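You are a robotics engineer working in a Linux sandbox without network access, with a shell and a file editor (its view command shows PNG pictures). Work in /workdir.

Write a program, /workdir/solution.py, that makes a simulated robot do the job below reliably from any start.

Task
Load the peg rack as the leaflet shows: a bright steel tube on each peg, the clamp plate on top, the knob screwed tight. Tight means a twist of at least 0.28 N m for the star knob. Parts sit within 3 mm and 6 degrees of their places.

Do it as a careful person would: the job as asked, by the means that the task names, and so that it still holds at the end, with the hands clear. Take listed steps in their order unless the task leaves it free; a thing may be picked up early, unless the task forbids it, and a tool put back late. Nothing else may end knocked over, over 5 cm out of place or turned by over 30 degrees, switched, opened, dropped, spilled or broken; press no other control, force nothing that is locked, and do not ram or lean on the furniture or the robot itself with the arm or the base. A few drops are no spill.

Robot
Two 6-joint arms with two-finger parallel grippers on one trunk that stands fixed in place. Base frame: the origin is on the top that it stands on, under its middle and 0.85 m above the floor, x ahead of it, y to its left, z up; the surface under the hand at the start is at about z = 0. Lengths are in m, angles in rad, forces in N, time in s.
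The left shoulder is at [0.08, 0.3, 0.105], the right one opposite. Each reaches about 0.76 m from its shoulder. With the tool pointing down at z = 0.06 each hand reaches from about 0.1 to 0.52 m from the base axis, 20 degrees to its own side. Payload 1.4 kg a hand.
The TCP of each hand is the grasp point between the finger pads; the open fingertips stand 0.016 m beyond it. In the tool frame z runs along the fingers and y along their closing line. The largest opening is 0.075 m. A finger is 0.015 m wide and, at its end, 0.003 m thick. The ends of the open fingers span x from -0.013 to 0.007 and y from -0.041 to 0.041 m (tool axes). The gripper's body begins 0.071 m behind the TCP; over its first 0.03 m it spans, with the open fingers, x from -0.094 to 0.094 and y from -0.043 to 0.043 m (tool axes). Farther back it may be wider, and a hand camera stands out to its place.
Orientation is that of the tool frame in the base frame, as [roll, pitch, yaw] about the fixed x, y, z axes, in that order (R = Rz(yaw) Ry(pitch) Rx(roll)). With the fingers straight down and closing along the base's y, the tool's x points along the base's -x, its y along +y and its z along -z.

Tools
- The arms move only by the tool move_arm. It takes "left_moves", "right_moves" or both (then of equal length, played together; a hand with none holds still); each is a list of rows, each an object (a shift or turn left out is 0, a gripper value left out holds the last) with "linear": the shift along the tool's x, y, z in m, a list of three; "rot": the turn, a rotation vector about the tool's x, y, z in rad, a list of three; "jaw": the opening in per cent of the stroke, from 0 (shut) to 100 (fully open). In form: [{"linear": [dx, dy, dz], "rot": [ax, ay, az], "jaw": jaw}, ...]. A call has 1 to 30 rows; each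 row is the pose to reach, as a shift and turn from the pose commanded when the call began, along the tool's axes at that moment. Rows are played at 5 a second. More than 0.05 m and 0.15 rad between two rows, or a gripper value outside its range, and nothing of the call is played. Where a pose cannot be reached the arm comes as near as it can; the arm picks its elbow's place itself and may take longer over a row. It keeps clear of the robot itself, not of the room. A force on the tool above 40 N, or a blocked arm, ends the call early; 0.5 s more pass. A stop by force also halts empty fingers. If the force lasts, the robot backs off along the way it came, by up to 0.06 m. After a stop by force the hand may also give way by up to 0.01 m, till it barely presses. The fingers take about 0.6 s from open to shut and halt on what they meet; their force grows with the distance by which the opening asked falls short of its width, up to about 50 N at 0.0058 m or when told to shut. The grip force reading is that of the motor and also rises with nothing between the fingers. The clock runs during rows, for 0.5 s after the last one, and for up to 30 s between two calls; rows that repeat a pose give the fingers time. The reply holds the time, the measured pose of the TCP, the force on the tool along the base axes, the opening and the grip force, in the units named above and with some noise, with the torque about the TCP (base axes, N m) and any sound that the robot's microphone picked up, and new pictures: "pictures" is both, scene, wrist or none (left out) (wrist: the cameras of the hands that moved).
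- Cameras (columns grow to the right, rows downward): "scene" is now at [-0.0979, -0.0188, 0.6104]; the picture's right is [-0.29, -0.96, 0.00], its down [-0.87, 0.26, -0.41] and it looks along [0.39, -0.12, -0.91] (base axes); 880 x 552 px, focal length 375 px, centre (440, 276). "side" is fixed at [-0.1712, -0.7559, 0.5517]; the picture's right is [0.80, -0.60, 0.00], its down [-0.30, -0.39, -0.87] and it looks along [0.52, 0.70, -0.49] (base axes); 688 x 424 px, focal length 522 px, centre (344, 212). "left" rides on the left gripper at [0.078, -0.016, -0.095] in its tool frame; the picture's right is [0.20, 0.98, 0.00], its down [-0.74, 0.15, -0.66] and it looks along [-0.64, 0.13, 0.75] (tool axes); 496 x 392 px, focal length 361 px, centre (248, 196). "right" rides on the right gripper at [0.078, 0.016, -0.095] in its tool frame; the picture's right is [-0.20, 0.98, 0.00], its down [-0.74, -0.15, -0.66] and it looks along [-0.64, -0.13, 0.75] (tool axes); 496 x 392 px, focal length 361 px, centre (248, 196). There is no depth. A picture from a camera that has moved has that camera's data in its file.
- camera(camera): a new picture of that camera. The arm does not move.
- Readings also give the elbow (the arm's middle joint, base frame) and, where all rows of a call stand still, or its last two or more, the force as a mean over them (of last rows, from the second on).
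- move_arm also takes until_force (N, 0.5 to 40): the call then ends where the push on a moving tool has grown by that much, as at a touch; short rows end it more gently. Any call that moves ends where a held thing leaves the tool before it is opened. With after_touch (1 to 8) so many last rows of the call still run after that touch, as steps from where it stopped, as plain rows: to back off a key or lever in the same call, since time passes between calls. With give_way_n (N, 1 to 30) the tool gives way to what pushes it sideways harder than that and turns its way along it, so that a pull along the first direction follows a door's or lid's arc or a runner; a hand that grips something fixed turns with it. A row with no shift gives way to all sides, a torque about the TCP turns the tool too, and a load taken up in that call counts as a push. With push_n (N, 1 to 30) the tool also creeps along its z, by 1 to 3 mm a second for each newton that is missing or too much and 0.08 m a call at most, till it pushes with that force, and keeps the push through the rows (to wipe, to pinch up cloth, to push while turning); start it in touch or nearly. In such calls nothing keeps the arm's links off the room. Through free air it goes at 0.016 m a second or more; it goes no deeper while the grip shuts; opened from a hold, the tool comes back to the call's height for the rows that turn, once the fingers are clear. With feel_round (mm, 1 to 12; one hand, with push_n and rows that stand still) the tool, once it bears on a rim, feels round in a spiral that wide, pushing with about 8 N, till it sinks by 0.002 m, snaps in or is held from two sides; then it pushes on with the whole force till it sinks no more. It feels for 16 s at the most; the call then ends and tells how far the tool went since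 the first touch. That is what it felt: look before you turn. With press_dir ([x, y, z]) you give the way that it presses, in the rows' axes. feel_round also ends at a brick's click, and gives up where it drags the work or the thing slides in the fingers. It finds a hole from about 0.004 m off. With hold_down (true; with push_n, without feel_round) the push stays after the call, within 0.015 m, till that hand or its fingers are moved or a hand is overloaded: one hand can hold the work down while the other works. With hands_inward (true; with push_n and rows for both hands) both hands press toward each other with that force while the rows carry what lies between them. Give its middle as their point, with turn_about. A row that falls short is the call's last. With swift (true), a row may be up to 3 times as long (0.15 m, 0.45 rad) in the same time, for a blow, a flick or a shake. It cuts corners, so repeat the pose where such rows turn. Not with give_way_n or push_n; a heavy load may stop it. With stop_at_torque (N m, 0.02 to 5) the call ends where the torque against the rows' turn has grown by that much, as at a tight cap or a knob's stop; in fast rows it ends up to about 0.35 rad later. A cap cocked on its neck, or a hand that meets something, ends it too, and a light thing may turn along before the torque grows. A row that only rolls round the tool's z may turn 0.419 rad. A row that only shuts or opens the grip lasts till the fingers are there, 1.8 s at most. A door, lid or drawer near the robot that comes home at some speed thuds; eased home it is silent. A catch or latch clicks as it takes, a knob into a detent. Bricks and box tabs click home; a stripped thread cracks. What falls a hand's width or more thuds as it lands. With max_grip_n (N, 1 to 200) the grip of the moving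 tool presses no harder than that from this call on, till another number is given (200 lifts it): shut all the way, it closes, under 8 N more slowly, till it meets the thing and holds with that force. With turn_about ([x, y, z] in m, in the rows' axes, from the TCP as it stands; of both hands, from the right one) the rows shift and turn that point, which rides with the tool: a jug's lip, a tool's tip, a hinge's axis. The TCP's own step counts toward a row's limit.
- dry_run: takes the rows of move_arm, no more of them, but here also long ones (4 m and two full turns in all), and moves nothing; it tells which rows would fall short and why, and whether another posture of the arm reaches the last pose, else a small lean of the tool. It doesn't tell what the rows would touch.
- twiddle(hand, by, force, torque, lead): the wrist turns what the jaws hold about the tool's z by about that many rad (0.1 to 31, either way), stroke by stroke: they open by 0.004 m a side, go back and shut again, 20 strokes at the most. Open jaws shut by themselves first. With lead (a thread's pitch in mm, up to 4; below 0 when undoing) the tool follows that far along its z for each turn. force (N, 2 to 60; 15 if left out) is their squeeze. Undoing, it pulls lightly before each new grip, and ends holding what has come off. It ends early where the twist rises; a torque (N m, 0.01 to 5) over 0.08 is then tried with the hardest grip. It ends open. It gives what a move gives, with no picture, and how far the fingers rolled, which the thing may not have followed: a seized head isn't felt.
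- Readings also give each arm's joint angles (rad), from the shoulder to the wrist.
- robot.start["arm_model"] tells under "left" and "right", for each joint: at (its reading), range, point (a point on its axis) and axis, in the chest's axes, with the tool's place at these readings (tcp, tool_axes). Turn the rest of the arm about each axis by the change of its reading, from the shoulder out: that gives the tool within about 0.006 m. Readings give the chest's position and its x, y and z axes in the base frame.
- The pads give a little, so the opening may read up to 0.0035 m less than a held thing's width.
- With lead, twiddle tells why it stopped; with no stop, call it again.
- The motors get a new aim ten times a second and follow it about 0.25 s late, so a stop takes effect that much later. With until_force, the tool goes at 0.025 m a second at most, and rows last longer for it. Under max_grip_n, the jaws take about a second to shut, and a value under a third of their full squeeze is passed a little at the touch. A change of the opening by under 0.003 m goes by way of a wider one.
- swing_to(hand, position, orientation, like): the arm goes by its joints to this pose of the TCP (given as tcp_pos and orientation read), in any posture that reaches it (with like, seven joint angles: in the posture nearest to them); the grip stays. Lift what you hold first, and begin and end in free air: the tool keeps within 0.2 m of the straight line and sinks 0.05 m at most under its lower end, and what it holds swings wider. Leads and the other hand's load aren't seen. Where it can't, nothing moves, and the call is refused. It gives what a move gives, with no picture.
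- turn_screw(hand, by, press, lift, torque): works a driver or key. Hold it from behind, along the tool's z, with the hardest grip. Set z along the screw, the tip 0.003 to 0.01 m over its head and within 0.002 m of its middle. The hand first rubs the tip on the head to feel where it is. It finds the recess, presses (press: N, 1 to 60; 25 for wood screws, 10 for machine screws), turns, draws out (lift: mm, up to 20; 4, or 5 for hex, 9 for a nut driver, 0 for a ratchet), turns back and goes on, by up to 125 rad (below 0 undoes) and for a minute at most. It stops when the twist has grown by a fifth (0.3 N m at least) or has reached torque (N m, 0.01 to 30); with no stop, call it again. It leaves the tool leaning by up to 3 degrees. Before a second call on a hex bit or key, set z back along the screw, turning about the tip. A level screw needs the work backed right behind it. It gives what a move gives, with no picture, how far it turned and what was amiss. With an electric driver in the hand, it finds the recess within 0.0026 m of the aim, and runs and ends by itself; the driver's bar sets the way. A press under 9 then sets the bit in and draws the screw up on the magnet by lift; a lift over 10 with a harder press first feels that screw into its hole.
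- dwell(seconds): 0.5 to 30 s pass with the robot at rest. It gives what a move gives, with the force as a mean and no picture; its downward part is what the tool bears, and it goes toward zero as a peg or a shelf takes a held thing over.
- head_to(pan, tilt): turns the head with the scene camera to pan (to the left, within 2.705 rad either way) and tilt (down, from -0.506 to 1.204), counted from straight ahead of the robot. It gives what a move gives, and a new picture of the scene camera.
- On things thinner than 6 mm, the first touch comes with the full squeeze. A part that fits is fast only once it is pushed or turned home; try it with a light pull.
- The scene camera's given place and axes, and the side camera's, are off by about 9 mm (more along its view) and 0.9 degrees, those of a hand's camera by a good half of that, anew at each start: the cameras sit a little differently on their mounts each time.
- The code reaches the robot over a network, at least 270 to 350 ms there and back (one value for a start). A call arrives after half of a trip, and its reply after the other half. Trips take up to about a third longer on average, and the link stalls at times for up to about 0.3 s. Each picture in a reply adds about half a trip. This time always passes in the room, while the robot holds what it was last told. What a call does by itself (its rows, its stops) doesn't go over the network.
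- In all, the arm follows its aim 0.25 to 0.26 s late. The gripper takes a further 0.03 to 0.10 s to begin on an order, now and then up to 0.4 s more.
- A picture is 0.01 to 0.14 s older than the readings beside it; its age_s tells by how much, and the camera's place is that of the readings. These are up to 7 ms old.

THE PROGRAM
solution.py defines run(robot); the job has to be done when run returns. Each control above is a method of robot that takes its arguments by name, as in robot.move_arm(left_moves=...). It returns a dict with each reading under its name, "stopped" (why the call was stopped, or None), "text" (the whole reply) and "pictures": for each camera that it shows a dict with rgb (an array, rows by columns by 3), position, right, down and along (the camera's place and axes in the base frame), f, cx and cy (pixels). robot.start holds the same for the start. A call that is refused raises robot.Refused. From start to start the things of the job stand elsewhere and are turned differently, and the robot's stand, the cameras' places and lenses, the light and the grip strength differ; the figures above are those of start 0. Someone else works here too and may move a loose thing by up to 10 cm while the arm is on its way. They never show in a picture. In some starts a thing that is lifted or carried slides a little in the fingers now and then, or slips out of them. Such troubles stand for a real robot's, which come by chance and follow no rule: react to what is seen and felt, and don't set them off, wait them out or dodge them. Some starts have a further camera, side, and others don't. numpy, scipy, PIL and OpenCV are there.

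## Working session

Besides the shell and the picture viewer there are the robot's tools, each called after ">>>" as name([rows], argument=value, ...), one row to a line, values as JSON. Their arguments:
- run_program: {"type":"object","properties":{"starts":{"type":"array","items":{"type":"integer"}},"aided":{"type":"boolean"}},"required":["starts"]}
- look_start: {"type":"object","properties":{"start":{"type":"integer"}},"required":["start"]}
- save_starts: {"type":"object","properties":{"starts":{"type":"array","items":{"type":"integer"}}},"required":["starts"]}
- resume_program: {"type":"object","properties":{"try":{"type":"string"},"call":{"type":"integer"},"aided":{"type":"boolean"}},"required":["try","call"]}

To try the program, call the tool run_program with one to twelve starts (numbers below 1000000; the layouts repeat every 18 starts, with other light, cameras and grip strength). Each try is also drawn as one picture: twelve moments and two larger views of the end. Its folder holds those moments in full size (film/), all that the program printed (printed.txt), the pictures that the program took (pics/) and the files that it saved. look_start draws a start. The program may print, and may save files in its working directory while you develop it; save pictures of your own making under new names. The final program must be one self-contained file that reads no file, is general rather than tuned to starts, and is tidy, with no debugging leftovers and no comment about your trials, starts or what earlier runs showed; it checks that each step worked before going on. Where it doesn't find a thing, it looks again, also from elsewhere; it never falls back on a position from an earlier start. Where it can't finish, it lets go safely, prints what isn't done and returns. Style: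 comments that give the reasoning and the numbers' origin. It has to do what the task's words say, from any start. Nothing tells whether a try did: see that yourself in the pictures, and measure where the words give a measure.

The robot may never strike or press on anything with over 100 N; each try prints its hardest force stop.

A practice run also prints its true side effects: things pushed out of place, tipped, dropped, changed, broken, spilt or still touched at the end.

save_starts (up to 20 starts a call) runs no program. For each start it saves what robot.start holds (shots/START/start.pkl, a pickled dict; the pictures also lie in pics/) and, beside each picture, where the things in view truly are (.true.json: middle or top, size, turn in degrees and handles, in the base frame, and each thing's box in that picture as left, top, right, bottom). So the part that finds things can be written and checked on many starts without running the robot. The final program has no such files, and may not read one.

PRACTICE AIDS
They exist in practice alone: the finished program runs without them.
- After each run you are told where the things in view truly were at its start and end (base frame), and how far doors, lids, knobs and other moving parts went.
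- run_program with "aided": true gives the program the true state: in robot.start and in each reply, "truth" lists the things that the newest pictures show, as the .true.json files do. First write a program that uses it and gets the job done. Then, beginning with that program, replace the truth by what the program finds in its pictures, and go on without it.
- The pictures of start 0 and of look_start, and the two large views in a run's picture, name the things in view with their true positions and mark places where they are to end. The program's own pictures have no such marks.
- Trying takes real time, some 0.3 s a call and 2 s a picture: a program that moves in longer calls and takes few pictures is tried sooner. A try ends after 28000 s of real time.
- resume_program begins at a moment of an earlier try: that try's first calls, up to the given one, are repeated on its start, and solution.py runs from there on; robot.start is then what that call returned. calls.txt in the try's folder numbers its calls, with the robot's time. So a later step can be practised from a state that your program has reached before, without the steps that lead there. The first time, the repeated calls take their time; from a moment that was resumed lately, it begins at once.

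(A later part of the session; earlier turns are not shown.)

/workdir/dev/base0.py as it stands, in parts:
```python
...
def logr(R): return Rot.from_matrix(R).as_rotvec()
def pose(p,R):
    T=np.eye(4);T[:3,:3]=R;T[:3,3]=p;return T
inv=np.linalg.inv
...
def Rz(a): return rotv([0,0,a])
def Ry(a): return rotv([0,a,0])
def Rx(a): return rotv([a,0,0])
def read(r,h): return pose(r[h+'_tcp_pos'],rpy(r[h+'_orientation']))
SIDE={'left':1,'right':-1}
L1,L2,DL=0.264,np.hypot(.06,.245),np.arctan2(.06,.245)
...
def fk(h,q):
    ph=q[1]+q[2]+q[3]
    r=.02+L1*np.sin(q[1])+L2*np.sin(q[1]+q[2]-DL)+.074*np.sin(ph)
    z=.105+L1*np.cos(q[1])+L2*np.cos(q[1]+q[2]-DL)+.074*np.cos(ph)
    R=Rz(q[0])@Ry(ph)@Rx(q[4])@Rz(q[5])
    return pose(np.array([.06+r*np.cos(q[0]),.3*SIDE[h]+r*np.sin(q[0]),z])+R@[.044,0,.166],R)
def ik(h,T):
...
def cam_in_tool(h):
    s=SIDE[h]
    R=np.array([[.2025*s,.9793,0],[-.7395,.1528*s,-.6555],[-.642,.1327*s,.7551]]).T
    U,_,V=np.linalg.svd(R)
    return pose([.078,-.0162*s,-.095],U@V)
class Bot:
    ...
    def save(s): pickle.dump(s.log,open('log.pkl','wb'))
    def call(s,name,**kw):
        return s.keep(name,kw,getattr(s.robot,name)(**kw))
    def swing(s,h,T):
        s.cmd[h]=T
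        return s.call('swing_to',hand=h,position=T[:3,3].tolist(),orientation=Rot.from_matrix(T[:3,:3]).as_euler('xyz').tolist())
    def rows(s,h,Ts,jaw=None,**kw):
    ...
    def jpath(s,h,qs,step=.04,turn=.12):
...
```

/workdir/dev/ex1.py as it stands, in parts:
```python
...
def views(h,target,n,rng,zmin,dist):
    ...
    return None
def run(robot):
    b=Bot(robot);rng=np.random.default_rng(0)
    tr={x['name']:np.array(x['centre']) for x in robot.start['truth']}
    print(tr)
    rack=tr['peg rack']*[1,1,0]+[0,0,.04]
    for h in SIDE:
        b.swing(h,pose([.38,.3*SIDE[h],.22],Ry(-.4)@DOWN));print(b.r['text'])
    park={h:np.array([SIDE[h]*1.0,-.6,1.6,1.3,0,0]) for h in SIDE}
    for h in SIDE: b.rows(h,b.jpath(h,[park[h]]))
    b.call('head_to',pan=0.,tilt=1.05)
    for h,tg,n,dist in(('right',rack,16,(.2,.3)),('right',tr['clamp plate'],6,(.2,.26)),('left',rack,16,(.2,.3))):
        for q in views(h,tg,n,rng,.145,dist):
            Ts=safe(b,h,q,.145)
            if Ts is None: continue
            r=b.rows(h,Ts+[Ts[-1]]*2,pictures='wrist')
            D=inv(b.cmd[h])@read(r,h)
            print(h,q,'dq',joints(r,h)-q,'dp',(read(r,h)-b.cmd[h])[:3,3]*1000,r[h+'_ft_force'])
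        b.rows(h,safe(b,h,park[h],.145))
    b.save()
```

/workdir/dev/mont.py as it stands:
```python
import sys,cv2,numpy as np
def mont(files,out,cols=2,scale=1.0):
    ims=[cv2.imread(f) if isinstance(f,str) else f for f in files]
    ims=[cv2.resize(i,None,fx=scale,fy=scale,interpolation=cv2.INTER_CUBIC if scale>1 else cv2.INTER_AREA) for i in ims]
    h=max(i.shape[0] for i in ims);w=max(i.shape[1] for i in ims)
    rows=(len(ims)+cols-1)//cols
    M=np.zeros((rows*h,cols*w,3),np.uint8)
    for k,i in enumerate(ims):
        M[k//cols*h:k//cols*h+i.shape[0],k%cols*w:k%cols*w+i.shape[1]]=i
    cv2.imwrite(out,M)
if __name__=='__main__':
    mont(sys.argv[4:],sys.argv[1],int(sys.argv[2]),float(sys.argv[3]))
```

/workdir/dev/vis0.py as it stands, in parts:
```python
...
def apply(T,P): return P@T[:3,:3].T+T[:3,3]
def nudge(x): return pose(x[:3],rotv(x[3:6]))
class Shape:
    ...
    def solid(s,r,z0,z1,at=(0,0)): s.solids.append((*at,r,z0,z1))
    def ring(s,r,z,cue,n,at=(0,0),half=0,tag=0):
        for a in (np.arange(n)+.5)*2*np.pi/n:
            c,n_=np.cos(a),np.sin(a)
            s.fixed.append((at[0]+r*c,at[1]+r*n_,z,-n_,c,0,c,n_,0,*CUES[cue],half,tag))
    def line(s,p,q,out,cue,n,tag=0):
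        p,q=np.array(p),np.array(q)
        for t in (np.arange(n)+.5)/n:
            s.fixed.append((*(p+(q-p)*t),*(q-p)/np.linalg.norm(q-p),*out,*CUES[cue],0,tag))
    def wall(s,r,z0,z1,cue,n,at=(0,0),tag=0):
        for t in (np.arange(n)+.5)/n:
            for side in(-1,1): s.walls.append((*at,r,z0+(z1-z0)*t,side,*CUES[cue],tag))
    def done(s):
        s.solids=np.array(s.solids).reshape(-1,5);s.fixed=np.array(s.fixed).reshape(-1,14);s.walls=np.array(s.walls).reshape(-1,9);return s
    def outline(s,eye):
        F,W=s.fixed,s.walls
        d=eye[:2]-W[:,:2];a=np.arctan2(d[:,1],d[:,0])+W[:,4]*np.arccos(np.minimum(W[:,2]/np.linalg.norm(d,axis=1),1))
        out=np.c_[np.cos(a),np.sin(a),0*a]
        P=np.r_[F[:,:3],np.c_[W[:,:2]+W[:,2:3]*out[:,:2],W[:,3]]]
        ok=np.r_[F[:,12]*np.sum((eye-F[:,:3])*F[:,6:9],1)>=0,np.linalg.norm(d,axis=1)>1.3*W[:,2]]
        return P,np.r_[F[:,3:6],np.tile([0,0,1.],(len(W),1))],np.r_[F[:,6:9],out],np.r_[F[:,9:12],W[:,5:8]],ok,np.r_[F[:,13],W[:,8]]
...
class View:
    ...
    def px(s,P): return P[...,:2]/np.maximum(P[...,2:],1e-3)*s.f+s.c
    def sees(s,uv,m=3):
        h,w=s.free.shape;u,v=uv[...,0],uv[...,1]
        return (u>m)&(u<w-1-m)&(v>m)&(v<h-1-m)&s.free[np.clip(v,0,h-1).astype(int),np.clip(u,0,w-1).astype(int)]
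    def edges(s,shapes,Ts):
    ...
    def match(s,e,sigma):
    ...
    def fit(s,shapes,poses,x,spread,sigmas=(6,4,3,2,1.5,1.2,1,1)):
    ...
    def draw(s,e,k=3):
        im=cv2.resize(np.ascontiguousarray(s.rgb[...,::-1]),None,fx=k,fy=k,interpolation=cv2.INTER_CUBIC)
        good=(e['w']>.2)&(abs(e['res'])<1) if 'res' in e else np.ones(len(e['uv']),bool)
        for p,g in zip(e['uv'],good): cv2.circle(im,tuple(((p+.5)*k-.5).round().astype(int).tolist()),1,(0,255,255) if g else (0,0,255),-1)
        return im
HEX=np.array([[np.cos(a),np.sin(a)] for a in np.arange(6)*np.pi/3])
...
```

View /workdir/v/a.png

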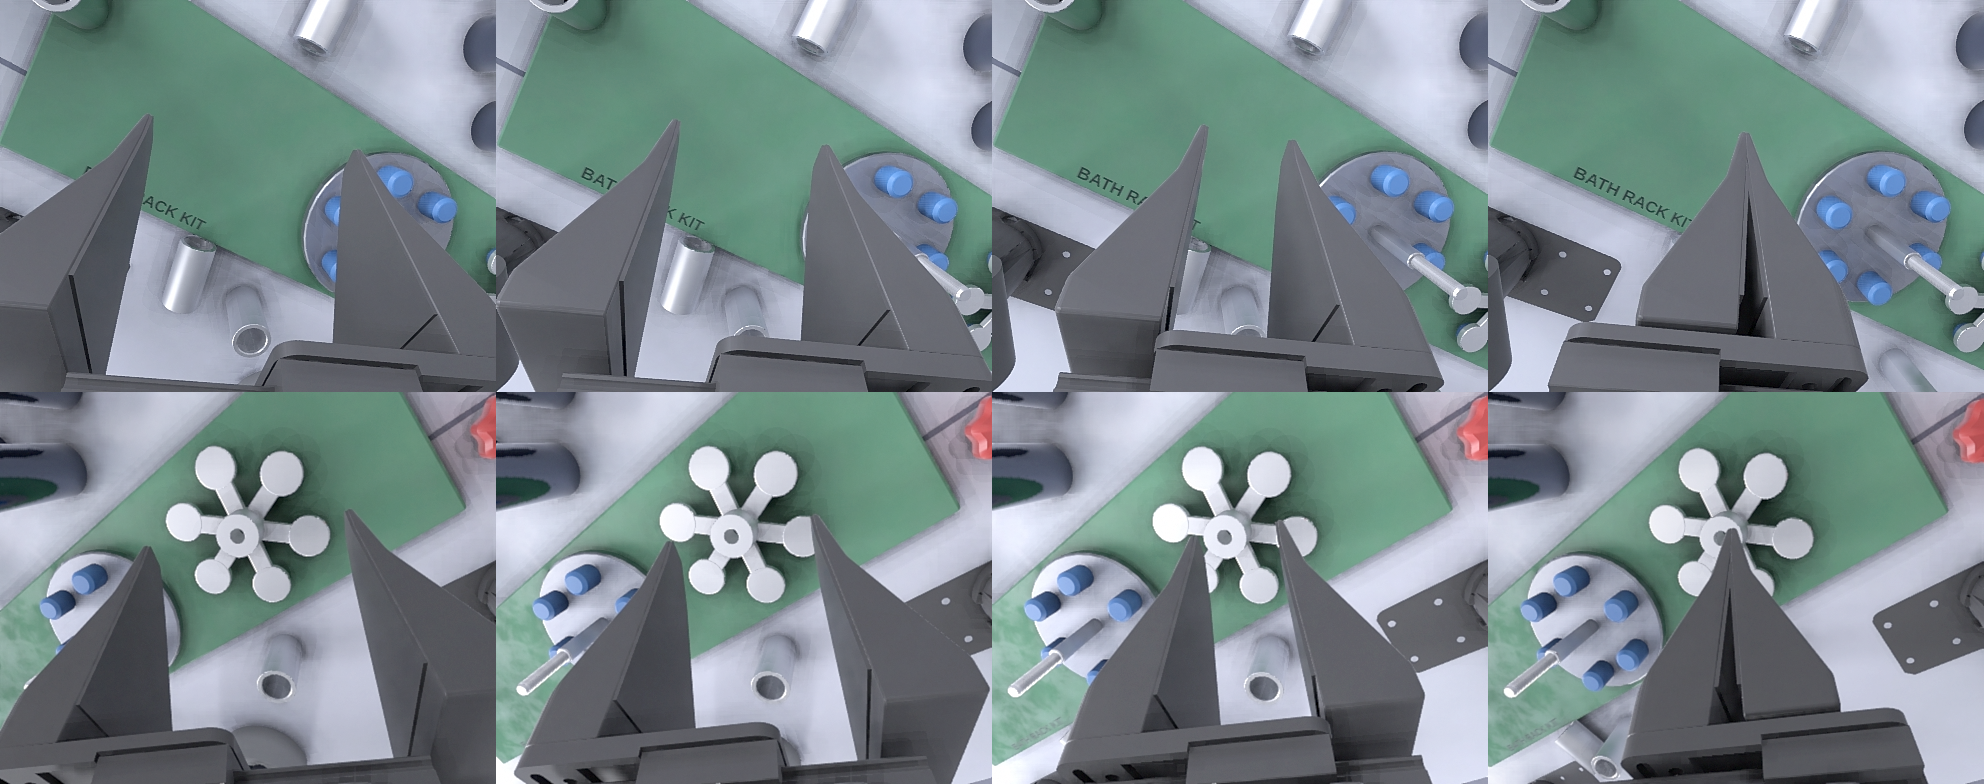

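```bash
cd /workdir; cat > dev/util.py <<'E'
import json,glob,cv2,numpy as np
def loadpic(f):
    d=json.load(open(f[:-4]+'.json'));d={k:np.array(v) if isinstance(v,list) else v for k,v in d.items()};d['rgb']=cv2.imread(f)[...,::-1].copy();return d
E
cat > dev/cal2.py <<'E'
from vis0 import *
from util import *
from mont import mont
from scipy.optimize import least_squares
v=View(loadpic('runs/004_start7/pics/047_right.png'));C=inv(cam_in_tool('right'))
def tri(obs,w=None):
    f=lambda p:np.concatenate([v.px(apply(C,np.array([[p[0],s*(g/2+(p[1] if w is None else w)),p[2]]])))[0]-uv for g,s,uv in obs])
    p=least_squares(f,[0,0,-.01]).x
    if w is not None:p[1]=w
    return p
P=np.array([tri([(.075,-1,(146,154)),(.075,1,(351,118))],.002),tri([(.075,-1,(113,208)),(.075,1,(385,162)),(0,-1,(218,187)),(0,1,(264,182))]),tri([(0,-1,(143,316)),(0,1,(350,285)),(.03,1,(430,290))]),
 tri([(.075,-1,(151,154)),(.075,1,(346,119))],0),tri([(.075,-1,(160,175)),(.075,1,(347,135))],0),tri([(.075,-1,(172,335)),(.075,1,(385,300))],0)])
print(P*1000)
def fingers(P,gap):
    s=Shape()
    for k in(-1,1):
        Q=(P+[0,gap/2,0])*[1,k,1]
        s.line(Q[0],Q[1],[0,k,0],'dark',14,1);s.line(Q[1],Q[1]+(Q[2]-Q[1])*.85,[0,k,0],'dark',24,2)
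        s.line(Q[3],Q[4],[0,-k,0],'dark',6,3);s.line(Q[4],Q[5],[0,-k,0],'dark',24,4);s.line(Q[0],Q[3],[0,0,1],'dark',2,5)
    return s.done()
G=[]
for s in range(18):
    for h in SIDE:
        g=[(View(loadpic(f'shots/{s}/pics/000_{h}.png')),.075)]
        L=sorted(glob.glob(f'runs/004_start{s}/pics/*{h}.png'))[1:5]
        g+=[(View(loadpic(f)),x) for f,x in zip(L,(.075,.0525,.03))]
        G.append([s,h,g,np.zeros(6)])
sp=np.array([.005]*3+[.006]*3)
for g in G:
    s,h,vs,x=g;best=None
    for d in [(a,b) for a in(-.005,0,.005) for b in(-.005,0,.005)]:
        x,q,e=vs[0][0].fit([fingers(P,.075)],lambda x:[inv(cam_in_tool(h)@nudge(x))],[*d,0,0,0,0],sp,(10,6,4,3,2,1.5))
        if best is None or q>best[1]:best=x,q
    g[3]=best[0]
for it in range(14):
    H=np.eye(18)/.002**2;b=np.zeros(18);Q=[];back=[]
    for g in G:
        s,h,vs,x=g;A=[];B=[];R=[];W=[];sg=2 if it<5 else 1
        for v,gap in vs:
            sh=fingers(P,gap);T=inv(cam_in_tool(h)@nudge(x));e=v.edges([sh],[T]);off,w=v.match(e,sg)
            if gap<.06: w[(e['tag']>2)&(e['tag']<5)&(e['P'][:,1]*SIDE[h]<0)]=0
            f=lambda P,x:np.sum(v.px(apply(inv(cam_in_tool(h)@nudge(x)),fingers(P,gap).fixed[e['idx'],:3]))*e['n'],1)
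            u=f(P,x);A.append(np.array([(f(P+1e-5*d.reshape(6,3),x)-u)/1e-5 for d in np.eye(18)]).T);B.append(np.array([(f(P,x+1e-5*d)-u)/1e-5 for d in np.eye(6)]).T);R.append(off);W.append(w/(1+(off/sg)**2)**2)
            e['w'],e['res']=w,off;v.e=e;Q.append(np.mean((w>.2)&(abs(off)<.7)))
        A,B,R,W=map(np.concatenate,(A,B,R,W));Hb=inv((B.T*W)@B+np.diag(1/sp**2));gb=(B.T*W)@R-x/sp**2;X=(A.T*W)@B
        H+=(A.T*W)@A-X@Hb@X.T;b+=(A.T*W)@R-X@Hb@gb;back.append((Hb,gb,X))
    for i,val in((2,.016),(11,.016),(10,0)): H[i,i]+=1e10;b[i]+=1e10*(val-P.ravel()[i])
    d=np.linalg.solve(H,b);P=P+d.reshape(6,3)
    for g,(Hb,gb,X) in zip(G,back): g[3]=g[3]+Hb@(gb-X.T@d)
print(np.mean(Q),(P*1000).round(2).tolist())
X=np.array([g[3] for g in G]);print('mean',X.mean(0)*1000,'std',X.std(0)*1000)
for g in G:
    if g[0] in(3,4,6,7,9): print(g[0],g[1],(g[3]*1000).round(1))
pickle.dump({(g[0],g[1]):g[3] for g in G},open('v/mounts.pkl','wb'))
mont([v.draw(v.e,2)[200:] for v,_ in G[15][2][:3]+G[14][2][2:3]],'v/a.png',2)
E
export OMP_NUM_THREADS=1 OPENBLAS_NUM_THREADS=1; time python3 dev/cal2.py
```

```text
[[  6.9768   2.      22.7793]
 [  7.1426   7.0141  -6.2483]
 [  5.2902  25.521  -48.0808]
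 [  6.9148   0.      22.5431]
 [ -1.6738   0.      22.5333]
 [-37.3763   0.     -27.3354]]
0.7925898351269097 [[7.16, 2.58, 16.0], [7.02, 7.6, -11.39], [7.2, 23.2, -49.17], [6.17, 0.0, 16.0], [-5.77, -0.3, 13.86], [-40.58, 1.57, -24.65]]
mean [-0.1748 -1.0551  1.5249 -0.0162  0.1545  1.1963] std [3.1458 3.7258 5.955  4.1055 2.6398 4.7873]
3 left [ 6.5 -0.8 -1.9  2.9 -3.3 -0.8]
3 right [-0.  -0.6 13.7  6.3 -0.2 -2.4]
4 left [ 2.3 -3.7  7.7 -1.6  6.3  8.1]
4 right [ 4.8  5.4 -2.3 -4.2  4.9  2.1]
6 left [-0.9 -5.3 -0.9 10.3  2.2  7.1]
6 right [ 4.9  2.4  7.4  2.2  2.5 -3.8]
7 left [-2.3  5.5 -1.2 -1.2  0.6 11.1]
7 right [ 0.5  5.3 -5.2  3.2 -3.  -0.7]
9 left [0.2 2.9 1.  2.  0.5 3.8]
9 right [-5.6  2.5 11.6  1.4  5.9  1.4]
real	1m44.998s
user	1m43.536s
sys	0m0.620s
```

View /workdir/v/a.png

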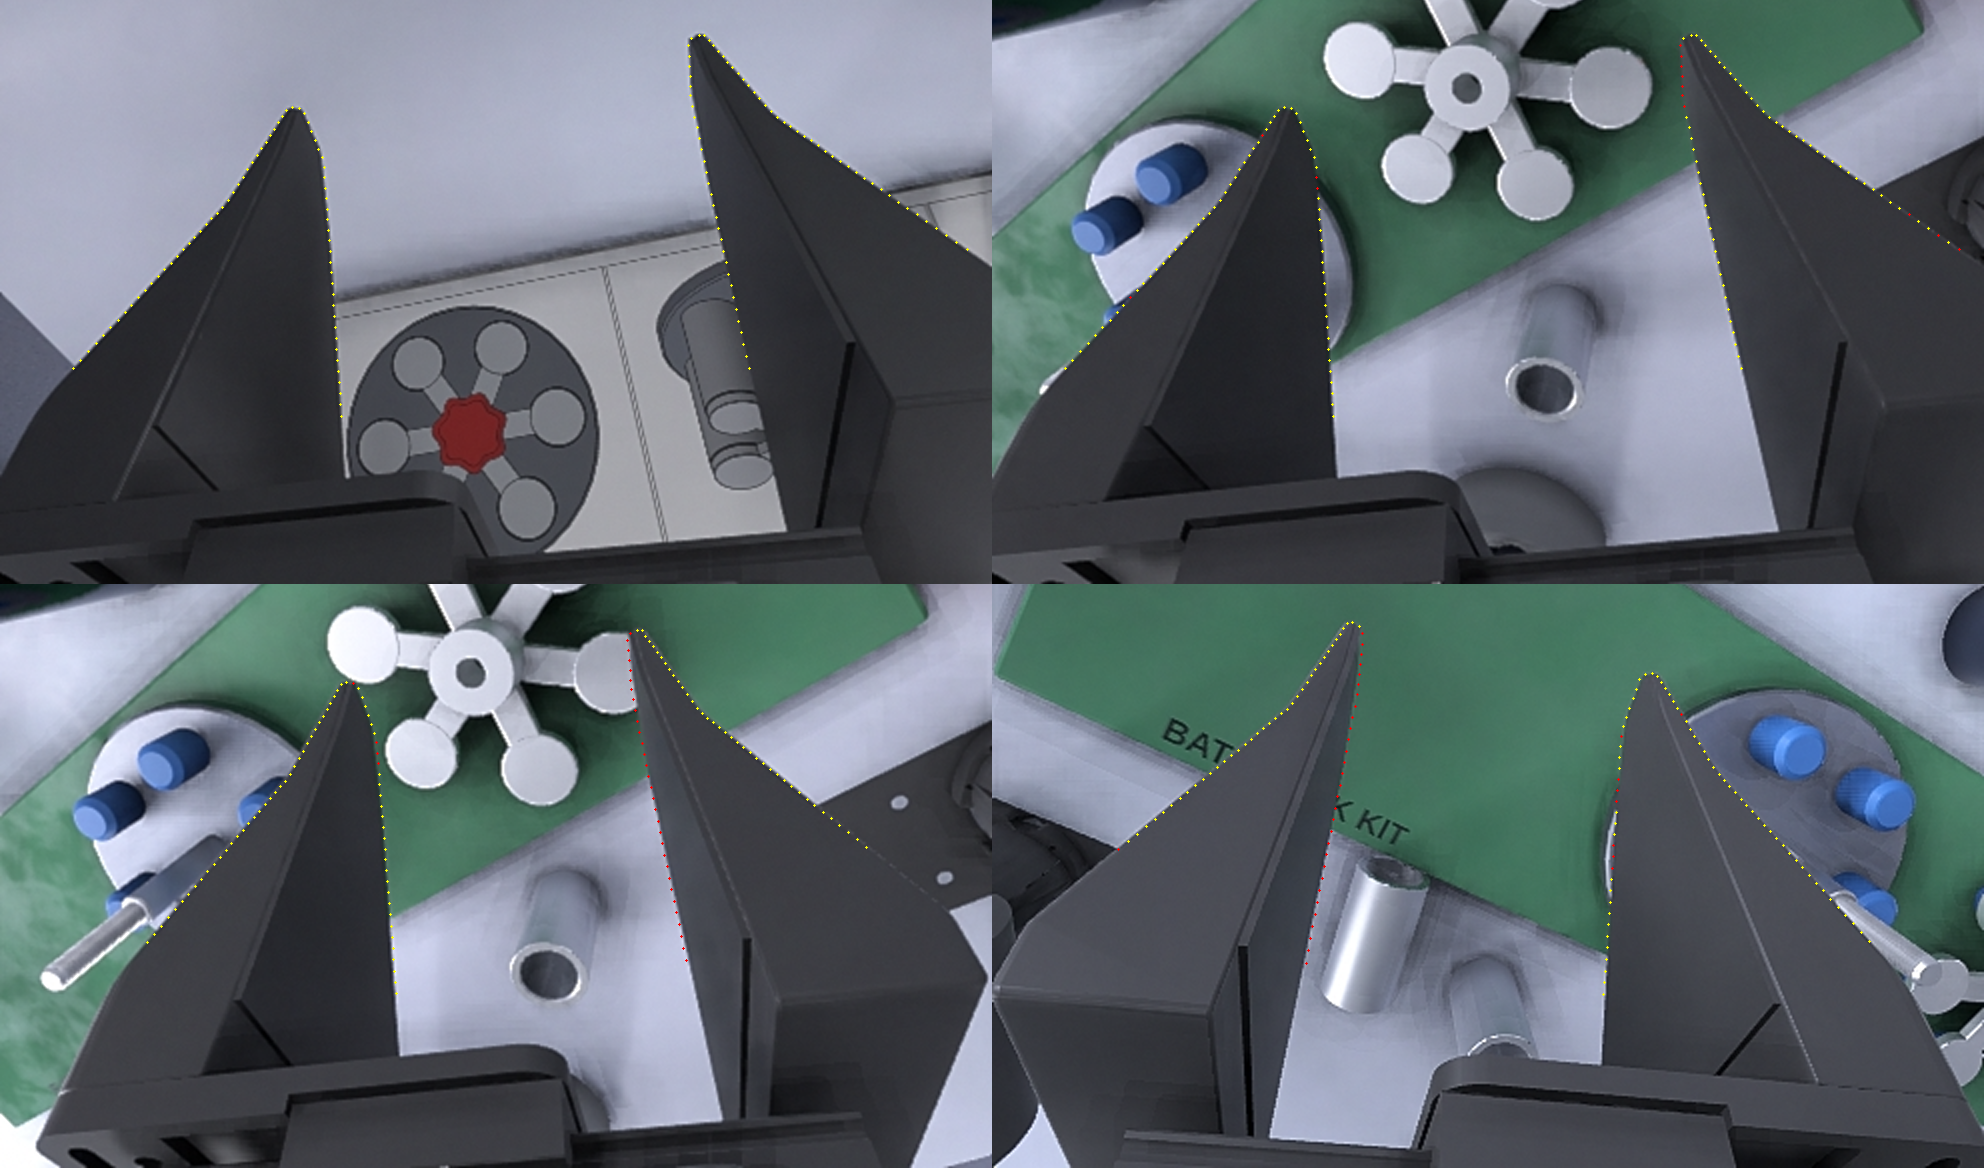

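```bash
cd /workdir; cat >> dev/vis0.py <<'E'
FING=np.array([[7.16,2.58,16.],[7.02,7.6,-11.39],[7.2,23.2,-49.17],[6.17,0,16.],[-5.77,-.3,13.86],[-40.58,1.57,-24.65]])/1000
def maskfingers(v,X,gap):
    m=np.zeros(v.free.shape,np.uint8)
    for k in(-1,1):
        for part in([[7,0,16],[7,2.6,16],[-6,0,14],[7,7.6,-11.4],[-28,0,-11.4],[7,0,-11.4]],[[7,7.6,-11.4],[-28,0,-11.4],[7,0,-11.4],[7,23.5,-49],[7,27,-75],[7,0,-75],[-65,0,-55]]):
            Q=(np.array(part)/1000+[0,gap/2,0])*[1,k,1]
            cv2.fillConvexPoly(m,cv2.convexHull(v.px(apply(inv(X),Q)).round().astype(np.int32)),1)
    v.free=cv2.dilate(m,np.ones((7,7)))==0
def balance(v):
    p=v.img[::4,::4].reshape(-1,3);p=p[(p.max(1)<245)&(p.min(1)>70)&(p.min(1)>.68*p.max(1))&(p[:,1]<1.03*np.maximum(p[:,0],p[:,2]))]
    g=np.median(p/p.mean(1,keepdims=True),0);v.img=(v.img/g).astype(np.float32)
def rack(R=.05,rp=.011,hp=.034,zc=.031,rc=.008,zf=.01,rs=.0055,hs=.074,rt=.004,rd=.0715,hd=.0095,rb=.072,zb=.0,ru=.003,zu=.114,zv=.113):
    s=Shape();s.solid(.0715,0,.0095);s.ring(rd,hd,'ongreen',90,half=-1,tag=1);s.ring(rb,zb,'ongreen',90,half=1,tag=2)
    for p in HEX*R:
        s.solid(rp,.01,zc,p);s.solid(rc,zc-.001,hp,p)
        s.ring(rp,zf,'blue',20,p,1,tag=3);s.wall(rp,.012,.031,'blue',4,p,tag=4);s.ring(rp,zc,'blue',20,p,-1,tag=5);s.ring(rc,hp,'any',16,p,1,tag=6)
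    s.solid(rs,hd,hs);s.wall(rs,.012,.07,'any',12,tag=7);s.ring(rs,hs,'any',12,half=1,tag=8);s.solid(rt,hs,.112);s.wall(rt,.078,.111,'any',12,tag=9);s.ring(ru,zu,'any',14,half=1,tag=10);s.ring(rt,zv,'any',14,half=-1,tag=11)
    return s.done()
E
cat > dev/cal3.py <<'E'
from vis0 import *
from util import *
from mont import mont
import inspect
M=pickle.load(open('v/mounts.pkl','rb'))
RK={3:(.275,-.03),4:(.275,-.08),9:(.275,-.43),7:(.225,.02),6:(.275,.17)}
V=[]
for s,d in((3,'003_start3'),(4,'004_start4'),(9,'004_start9'),(7,'004_start7'),(6,'004_start6')):
    for h in SIDE:
        L=sorted(glob.glob(f'runs/{d}/pics/*{h}.png'))[1:];L=L[:16] if s==3 else L[4:18]
        for f in L:
            v=View(loadpic(f));v.h=h;v.s=s;v.X=cam_in_tool(h)@nudge(M[s,h]);maskfingers(v,v.X,.075);balance(v);v.Tw=pose([*RK[s],.012],Rz(np.pi/2))
            v.tool=v.pose@inv(cam_in_tool(h));v.pose=v.tool@v.X;V.append(v)
fn=rack;par={k:p.default for k,p in inspect.signature(fn).parameters.items()};sp=[.02]*3+[.1]*3;sh=fn()
for v in V:
    best=None
    for d in [(a,b) for a in(0,-.03,.03) for b in(0,-.03,.03)]:
        x,q,e=v.fit([sh],lambda x:[inv(v.pose@nudge(x))@v.Tw],[0,0,0,*d,0],sp,(10,8,6,4,3,2,1.5,1))
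        if best is None or q>best[1]:best=x,q
        if q>.7:break
    v.x=best[0]
for it in range(7):
    sh=fn(**par)
    for v in V: v.x,v.q,v.e=v.fit([sh],lambda x:[inv(v.pose@nudge(x))@v.Tw],v.x,sp,(2,1.5,1,1) if it<2 else (1,1));v.e['t']=np.sum(v.e['uv']*v.e['n'],1)+v.e['off']
    keys=[k for k in par if k not in('R','hp')];U=[v for v in V if v.q>.5]
    z=np.array([par[k] for k in keys]);shs=[fn(**{**par,k:par[k]+1e-5}) for k in keys];H=np.eye(len(z))*1e4;g=np.zeros(len(z))
    for v in U:
        def f(sh,x):
            T=inv(v.pose@nudge(x))@v.Tw;P=sh.outline(inv(T)[:3,3])[0][v.e['idx']]
            return np.sum(v.px(apply(T,P))*v.e['n'],1)-v.e['t']
        r=f(sh,v.x);A=np.array([(f(s,v.x)-r)/1e-5 for s in shs]).T;B=np.array([(f(sh,v.x+1e-5*d)-r)/1e-5 for d in np.eye(6)]).T
        W=v.e['w']/(1+(r/1.)**2)**2;A=A-B@np.linalg.solve((B.T*W)@B,(B.T*W)@A)
        H+=(A.T*W)@A;g+=(A.T*W)@r
    par.update(zip(keys,z-1.5*np.linalg.solve(H,g)))
    if it>3:print({k:round(float(a)*1000,2) for k,a in par.items()},np.mean([v.q for v in V]),len(U),len(V))
tag=np.concatenate([v.e['tag'] for v in U]);res=np.concatenate([v.e['res'] for v in U]);w=np.concatenate([v.e['w'] for v in U])
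for t in np.unique(tag): k=tag==t;print(t,k.sum(),'good %.2f med %.2f mad %.2f w %.2f'%(np.mean((w[k]>.2)&(abs(res[k])<1)),np.median(res[k]),np.median(abs(res[k])),np.median(w[k])))
pickle.dump([(v.s,v.h,v.tool,v.X,v.pose@nudge(v.x),v.e['H'],v.q) for v in U],open('v/cal3.pkl','wb'))
mont([v.draw(v.e,3)[:750,300:1200] for v in (V[7],V[40],V[80],V[100])],'v/a.png',2)
E
export OMP_NUM_THREADS=1 OPENBLAS_NUM_THREADS=1; time python3 dev/cal3.py
```

```text
{'R': 50.0, 'rp': 11.25, 'hp': 34.0, 'zc': 31.23, 'rc': 8.16, 'zf': 11.05, 'rs': 6.02, 'hs': 75.16, 'rt': 4.57, 'rd': 72.06, 'hd': 8.59, 'rb': 71.79, 'zb': 1.34, 'ru': 3.71, 'zu': 114.39, 'zv': 113.89} 0.8004663361529548 102 116
{'R': 50.0, 'rp': 11.25, 'hp': 34.0, 'zc': 31.22, 'rc': 8.16, 'zf': 11.05, 'rs': 6.27, 'hs': 75.59, 'rt': 4.71, 'rd': 72.06, 'hd': 8.6, 'rb': 71.78, 'zb': 1.32, 'ru': 3.77, 'zu': 114.42, 'zv': 113.69} 0.8075581765976014 102 116
{'R': 50.0, 'rp': 11.26, 'hp': 34.0, 'zc': 31.22, 'rc': 8.16, 'zf': 11.05, 'rs': 6.59, 'hs': 76.18, 'rt': 4.84, 'rd': 72.05, 'hd': 8.61, 'rb': 71.78, 'zb': 1.32, 'ru': 3.84, 'zu': 114.47, 'zv': 113.47} 0.8246988963656219 102 116
1.0 5220 good 0.94 med -0.01 mad 0.24 w 0.51
2.0 1497 good 0.80 med -0.03 mad 0.43 w 0.41
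3.0 5023 good 0.96 med -0.05 mad 0.14 w 0.48
4.0 4425 good 0.99 med -0.02 mad 0.17 w 0.60
5.0 5971 good 0.99 med 0.04 mad 0.14 w 0.63
6.0 4227 good 0.94 med 0.00 mad 0.19 w 0.62
7.0 2407 good 0.54 med 0.81 mad 0.94 w 0.57
8.0 574 good 0.53 med -0.01 mad 0.91 w 0.59
9.0 2384 good 0.86 med 0.22 mad 0.35 w 0.79
10.0 669 good 0.83 med 0.06 mad 0.38 w 0.77
11.0 709 good 0.82 med -0.10 mad 0.41 w 0.78
real	1m1.204s
user	1m0.147s
sys	0m0.891s
```

View /workdir/v/a.png

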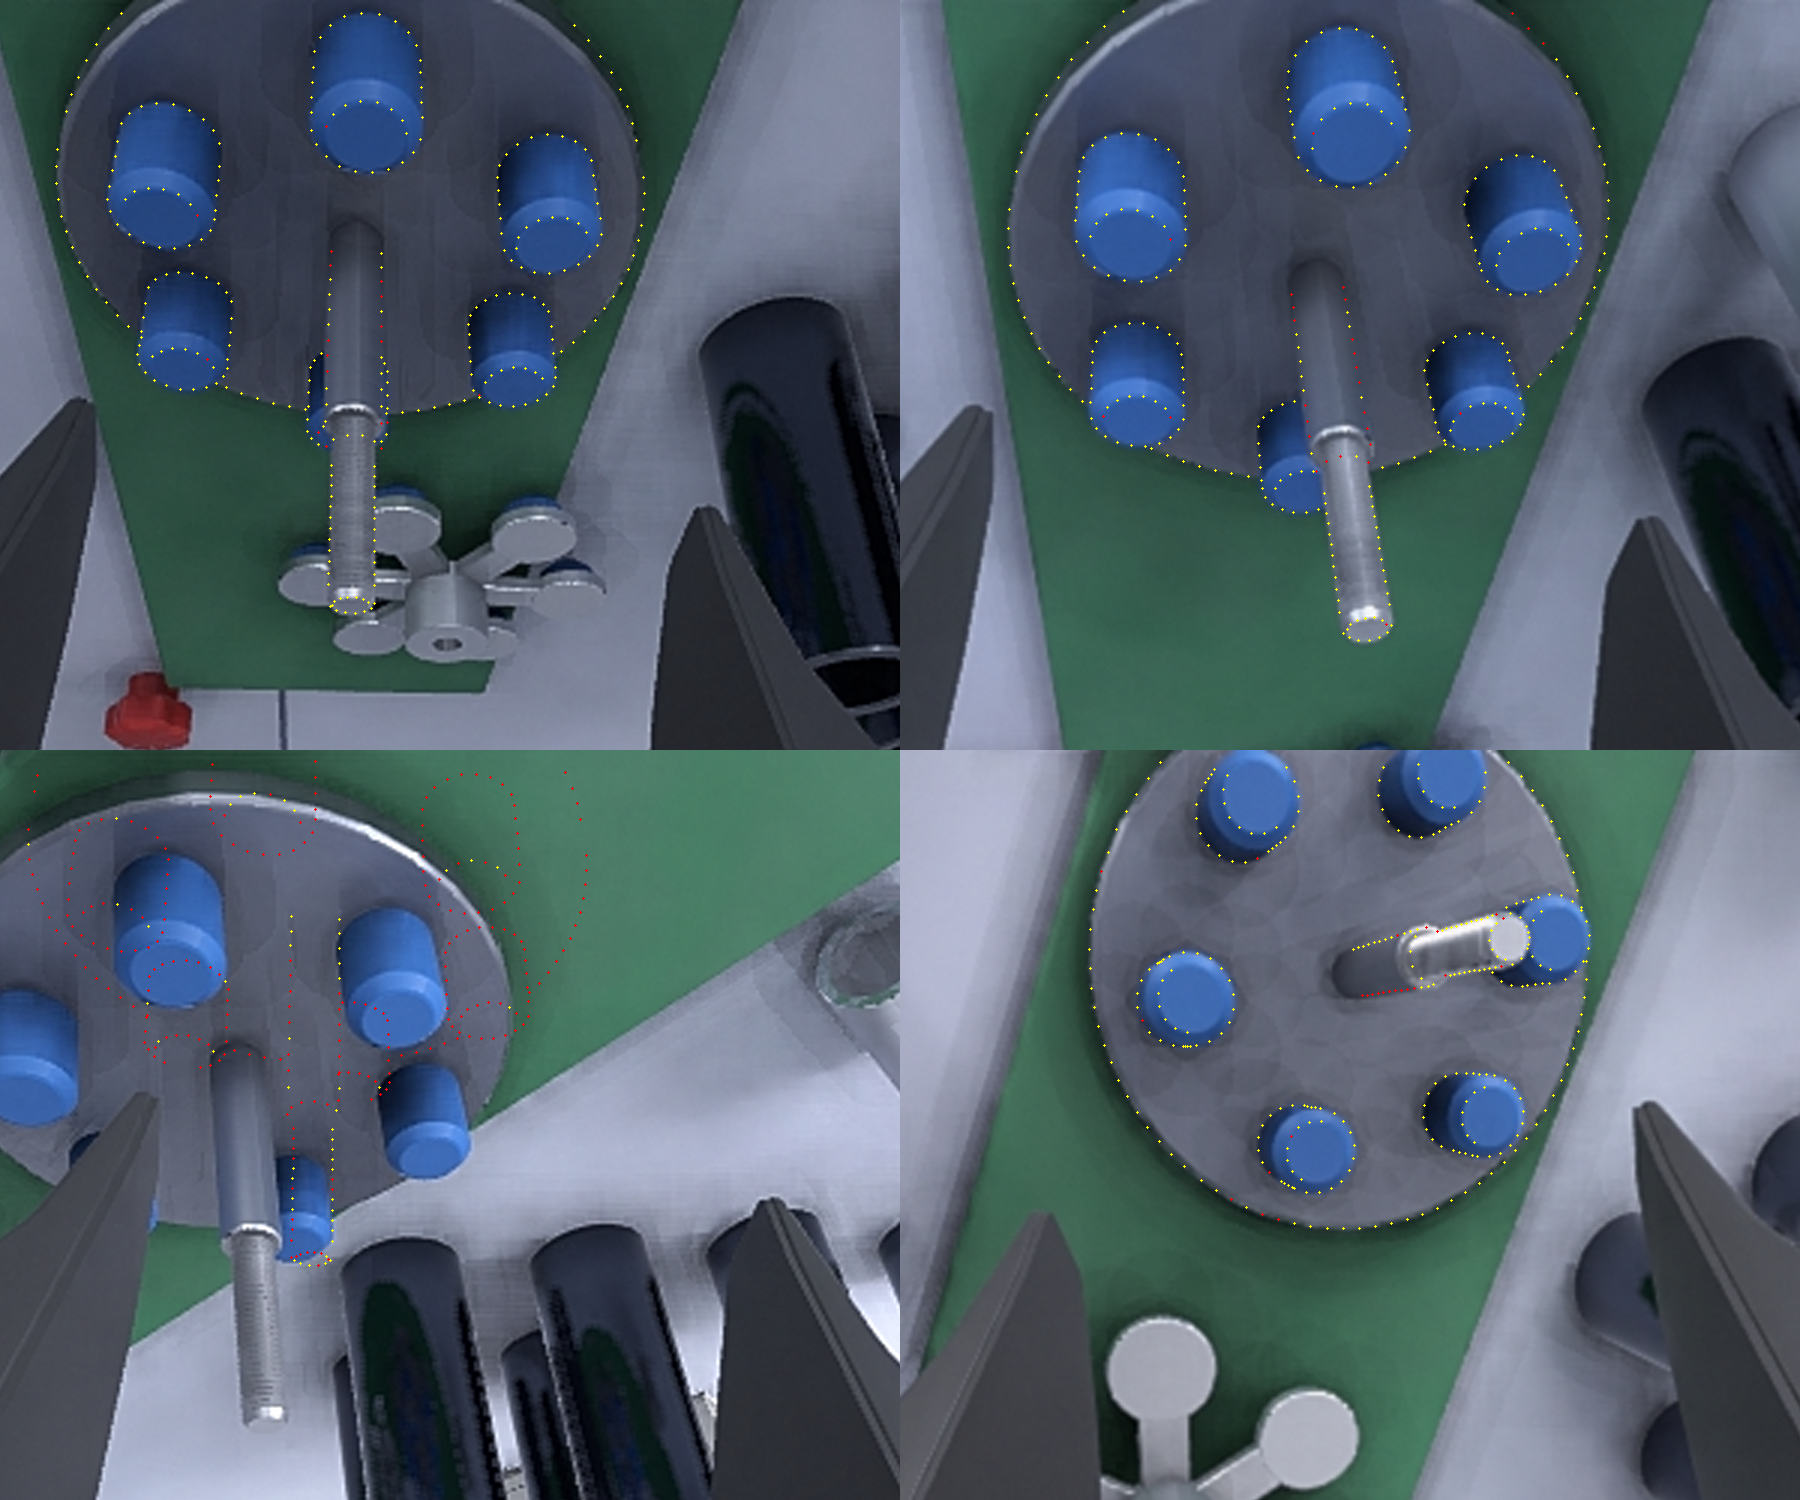

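```bash
cd /workdir; python3 - <<'E'
s=open('dev/vis0.py').read()
s=s.replace("zf=.01,rs=.0055,hs=.074,rt=.004,rd=.0715,hd=.0095,rb=.072,zb=.0,ru=.003,zu=.114,zv=.113)","zf=.011,rs=.007,hs=.07,rt=.005,rd=.072,hd=.0086,rb=.0718,zb=.0013,ru=.004,zu=.114,zv=.113)").replace("def rack(R=.05,rp=.011,hp=.034,zc=.031,rc=.008,","def rack(R=.05,rp=.01125,hp=.034,zc=.0312,rc=.0082,")
s+='''
def search(v,sh,T,rad):
    e=v.edges([sh],[T]);g=cv2.GaussianBlur(v.img,(0,0),1.3);gx,gy=np.gradient(g,axis=1),np.gradient(g,axis=0)
    d=np.mgrid[-rad:rad+1:2,-rad:rad+1:2].reshape(2,-1).T;uv=e['uv'][None]+d[:,None];ok=v.sees(uv);u,w=np.where(ok,uv[...,0]+.5,0).astype(int),np.where(ok,uv[...,1]+.5,0).astype(int)
    G=-(gx[w,u]*e['n'][:,:1]+gy[w,u]*e['n'][:,1:]);r=np.where(e['cue'].any(1),np.maximum((G*e['cue']).sum(2),0),np.linalg.norm(G,axis=2))
    return d[np.argmax((ok*r/(r+6)).mean(1))]/v.f
'''
open('dev/vis0.py','w').write(s)
s=open('dev/cal3.py').read()
a=s.index("    best=None");b=s.index("for it in range(7)")
s=s[:a]+"    d=search(v,sh,inv(v.pose)@v.Tw,60);v.x=v.fit([sh],lambda x:[inv(v.pose@nudge(x))@v.Tw],[0,0,0,d[1],-d[0],0],sp,(8,6,4,3,2,1.5,1))[0]\n"+s[b:]
s=s.replace("if it>3:","if it>5:").replace("for t in np.unique(tag)","for t in (7,8,9,10,11)")
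open('dev/cal3.py','w').write(s)
E
cat > dev/err2.py <<'E'
from vis0 import *
from scipy.optimize import least_squares
D=pickle.load(open('v/cal3.pkl','rb'))
def grav(q):
    ph=q[1]+q[2]+q[3]
    R=Ry(ph)@Rx(q[4]);zz=R[:,2]
    t5=.5*.08*(R[2,1]);t4=.5*.08*zz[0]+.9*.06*np.sin(ph)
    t3=t4+1.6*.25*np.sin(q[1]+q[2]-DL);t2=t3+3*.264*np.sin(q[1])
    return np.array([0,t2,t3,t4,t5,0])*9.8
import base0;base0.HI=HI+1
for s,h in sorted({(x[0],x[1]) for x in D}):
  d=[x for x in D if x[:2]==(s,h)];Q=[ik(h,x[2]) for x in d];z0=[1e-6]
  for name,sp in dict(offs=[.03]*6+[.001]*3+[.004]*3+z0*12,sag=[.03]*6+[.001]*3+[.004]*3+[.005]*6+z0*6,base=[.03]*6+[.001]*3+[.004]*3+[.005]*6+[.003]*3+[.01]*3).items():
    sp=np.array(sp)
    def errs(z):
        o=[];B=pose([.06,.3*SIDE[h],0],np.eye(3))
        for q,(_,_,P,X,Pt,H,qq) in zip(Q,d):
            T=B@nudge(z[18:24])@inv(B)@fk(h,q+z[:6]+z[12:18]*grav(q))@X@nudge(z[6:12])
            o.append(inv(Pt)@T)
        return o
    vec=lambda E:np.r_[E[:3,3],logr(E[:3,:3])]
    Ls=[np.linalg.cholesky(inv(inv(x[5])*2+np.diag([.0007]*3+[.002]*3)**2)) for x in d]
    r=least_squares(lambda z:np.r_[np.concatenate([L.T@vec(e) for L,e in zip(Ls,errs(z*sp))]),z],np.zeros(24),max_nfev=4)
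    z=r.x*sp;C=cam_in_tool(h);e=np.array([vec(C@E@inv(C)) for E in errs(z)])
    print(s,h[0],len(d),name,'%.0f'%r.cost,(np.sqrt((e[:,:3]**2).mean(0))*1000).round(1),np.degrees(e[:,3:].std(0)).round(2),*(['off',np.degrees(z[:6]).round(1),'cam',(z[6:12]*1000).round(1),'sag',(z[13:17]*1000).round(1),'b',(z[18:]*1000).round(0)] if name=='base' else []))
E
export OMP_NUM_THREADS=1 OPENBLAS_NUM_THREADS=1; python3 dev/cal3.py; python3 dev/err2.py
python3 - <<'E'
s=open('dev/ex1.py').read()
s=s[:s.index('def run(')]+'''
def run(robot):
    b=Bot(robot);rng=np.random.default_rng(1)
    tr={x['name']:np.array(x['centre']) for x in robot.start['truth']}
    cyl=[x['centre'] for x in robot.start['truth'] if x['name']=='black cylinder']
    c=min(cyl,key=lambda c:c[0]);rack=np.array([c[0]-.135,c[1]+.053,.04])
    park=np.array([0,-.85,.95,.6,0,0])
    for h in SIDE:
        b.rows(h,b.jpath(h,[ik(h,b.cmd[h])-[0,.35,0,.2,0,0],park]));b.swing(h,b.cmd[h])
    b.call('head_to',pan=float(np.arctan2(rack[1],.4)),tilt=1.05)
    h='right'
    for q in views(h,tr['star knob'],7,rng,.07,(.17,.21)):
        Ts=b.jpath(h,[q-[0,.3,0,.2,0,0],q])
        b.rows(h,Ts+[Ts[-1]]*2,pictures='wrist')
    b.rows(h,b.jpath(h,[q-[0,.3,0,.2,0,0],park]))
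    if abs(rack[1]+.08)<.01:
        b.rows('left',b.jpath('left',[np.array([-.9,-1.0,1.9,1.05,-.7,0])]))
        for roll,jaw in((0,100),(1.57,100),(-1.57,100),(1.57,42)):
            q=np.array([.5,-.3,1.2,.7,0,roll])
            b.rows(h,b.jpath(h,[q]),jaw=jaw)
            b.call('head_to',pan=-.5,tilt=.25)
    b.save()
'''
open('dev/ex3.py','w').write(s)
E
cat dev/base0.py dev/ex3.py > solution.py; python3 - <<'E'
import solution as S,numpy as np
print(S.fk('right',np.array([.5,-.3,1.2,.7,0,0])),S.fk('right',np.array([0,-.85,.95,.6,0,0])),S.fk('left',np.array([-.9,-1.0,1.9,1.05,-.7,0])))
E
```

```text
{'R': 50.0, 'rp': 11.27, 'hp': 34.0, 'zc': 31.24, 'rc': 8.15, 'zf': 11.07, 'rs': 6.99, 'hs': 69.16, 'rt': 4.96, 'rd': 72.03, 'hd': 8.64, 'rb': 71.75, 'zb': 1.14, 'ru': 3.85, 'zu': 114.54, 'zv': 113.32} 0.9459942308258623 116 116
7 2739 good 0.85 med -0.02 mad 0.26 w 0.57
8 653 good 0.86 med 0.23 mad 0.54 w 0.75
9 2709 good 0.94 med 0.02 mad 0.18 w 0.79
10 758 good 0.91 med 0.01 mad 0.22 w 0.78
11 808 good 0.82 med -0.15 mad 0.38 w 0.79
3 l 16 offs 40 [1.2 0.5 0.7] [0.14 0.17 0.2 ]
3 l 16 sag 39 [1.2 0.5 0.7] [0.14 0.16 0.2 ]
3 l 16 base 25 [0.9 0.4 0.4] [0.06 0.1  0.17] off [-0.2 -0.1  0.   0.3 -0.3  4.2] cam [-0.   1.2  0.6  2.3 -1.2  0.3] sag [0.1 1.3 2.3 1.4] b [ 4. -0. -1.  8. -9. -0.]
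3 r 16 offs 108 [1.6 1.  1.5] [0.37 0.37 0.28]
3 r 16 sag 102 [1.6 0.9 1.4] [0.37 0.35 0.27]
3 r 16 base 23 [0.6 0.4 0.4] [0.13 0.11 0.17] off [-1.1  0.  -0.3 -0.5 -3.3 -2.3] cam [ 0.4  1.5  0.8  3.5  1.3 -0.5] sag [0.3 1.9 4.8 0.5] b [ -2.  -4.   0. -13. -13.  -2.]
4 l 14 offs 34 [0.9 0.6 0.9] [0.15 0.23 0.19]
4 l 14 sag 32 [0.9 0.6 0.9] [0.14 0.22 0.19]
4 l 14 base 19 [0.5 0.5 0.5] [0.11 0.11 0.17] off [ 0.3 -0.4  0.1  0.3  1.   2.2] cam [-0.1  0.8  0.7  1.7 -0.1  0.8] sag [0.  1.9 3.  1.2] b [ 3.  2.  1. 16. -5.  1.]
4 r 14 offs 68 [1.2 0.9 1. ] [0.33 0.22 0.25]
4 r 14 sag 65 [1.2 0.8 1. ] [0.31 0.23 0.25]
4 r 14 base 23 [0.5 0.5 0.5] [0.14 0.11 0.17] off [-0.1  0.  -0.3 -0.3  0.8  2.7] cam [ 0.6  1.2  0.3  0.3 -0.6 -0.9] sag [-0.3  2.9  9.2  1.1] b [  1.  -2.  -0. -10. -12.  -0.]
6 l 14 offs 64 [1.1 0.6 1.3] [0.17 0.12 0.25]
6 l 14 sag 61 [1.1 0.6 1. ] [0.19 0.16 0.25]
6 l 14 base 23 [0.6 0.3 0.3] [0.11 0.04 0.2 ] off [ 0.6 -0.2 -0.2 -0.8  2.1 -3.7] cam [-0.5  1.4  0.2  2.7  0.9  0.4] sag [0.  0.6 3.8 2.3] b [-3.  6. -3.  8. -9.  1.]
7 l 14 offs 116 [1.1 2.1 1.7] [0.34 0.39 0.2 ]
7 l 14 sag 106 [1.2 2.1 1.5] [0.33 0.34 0.18]
7 l 14 base 45 [0.7 1.  0.9] [0.15 0.2  0.18] off [ 1.   0.6  0.7  3.1 -0.   3.9] cam [ 0.2  0.8  0.9 -0.4  0.2  1.3] sag [-0.8  3.   3.6 -1.6] b [12. -0.  2.  8. -6.  2.]
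7 r 14 offs 49 [1.2 0.7 1. ] [0.28 0.23 0.18]
7 r 14 sag 43 [1.1 0.7 0.7] [0.29 0.21 0.19]
7 r 14 base 27 [0.7 0.4 0.4] [0.15 0.11 0.17] off [-1.5 -0.2  0.3  1.7 -4.5  1.4] cam [ 0.9  1.4  0.8  0.4 -0.7 -2. ] sag [0.7 0.8 1.7 1.9] b [  5.  -7.   1. -12.  -3.  -3.]
9 r 14 offs 32 [0.7 0.8 0.8] [0.25 0.11 0.18]
9 r 14 sag 24 [0.7 0.7 0.5] [0.19 0.11 0.17]
9 r 14 base 17 [0.5 0.5 0.4] [0.17 0.09 0.17] off [-0.  -0.2 -0.2 -0.  -1.1 -0.9] cam [-0.1  1.3  0.5 -0.1  0.3  0.5] sag [-0.9  3.9  5.3 -1.3] b [ 3. -2.  1.  1. -3. -0.]
[[-0.0256 -0.4794  0.8772  0.3542]
 [-0.014   0.8776  0.4792 -0.1393]
 [-0.9996  0.     -0.0292  0.5055]
 [ 0.      0.      0.      1.    ]] [[ 0.7648  0.      0.6442  0.0347]
 [ 0.      1.      0.     -0.3   ]
 [-0.6442  0.      0.7648  0.6842]
 [ 0.      0.      0.      1.    ]] [[-0.2301  0.2271  0.9463  0.2201]
 [ 0.29    0.9442 -0.1561  0.2702]
 [-0.929   0.2385 -0.2831  0.3317]
 [ 0.      0.      0.      1.    ]]
```

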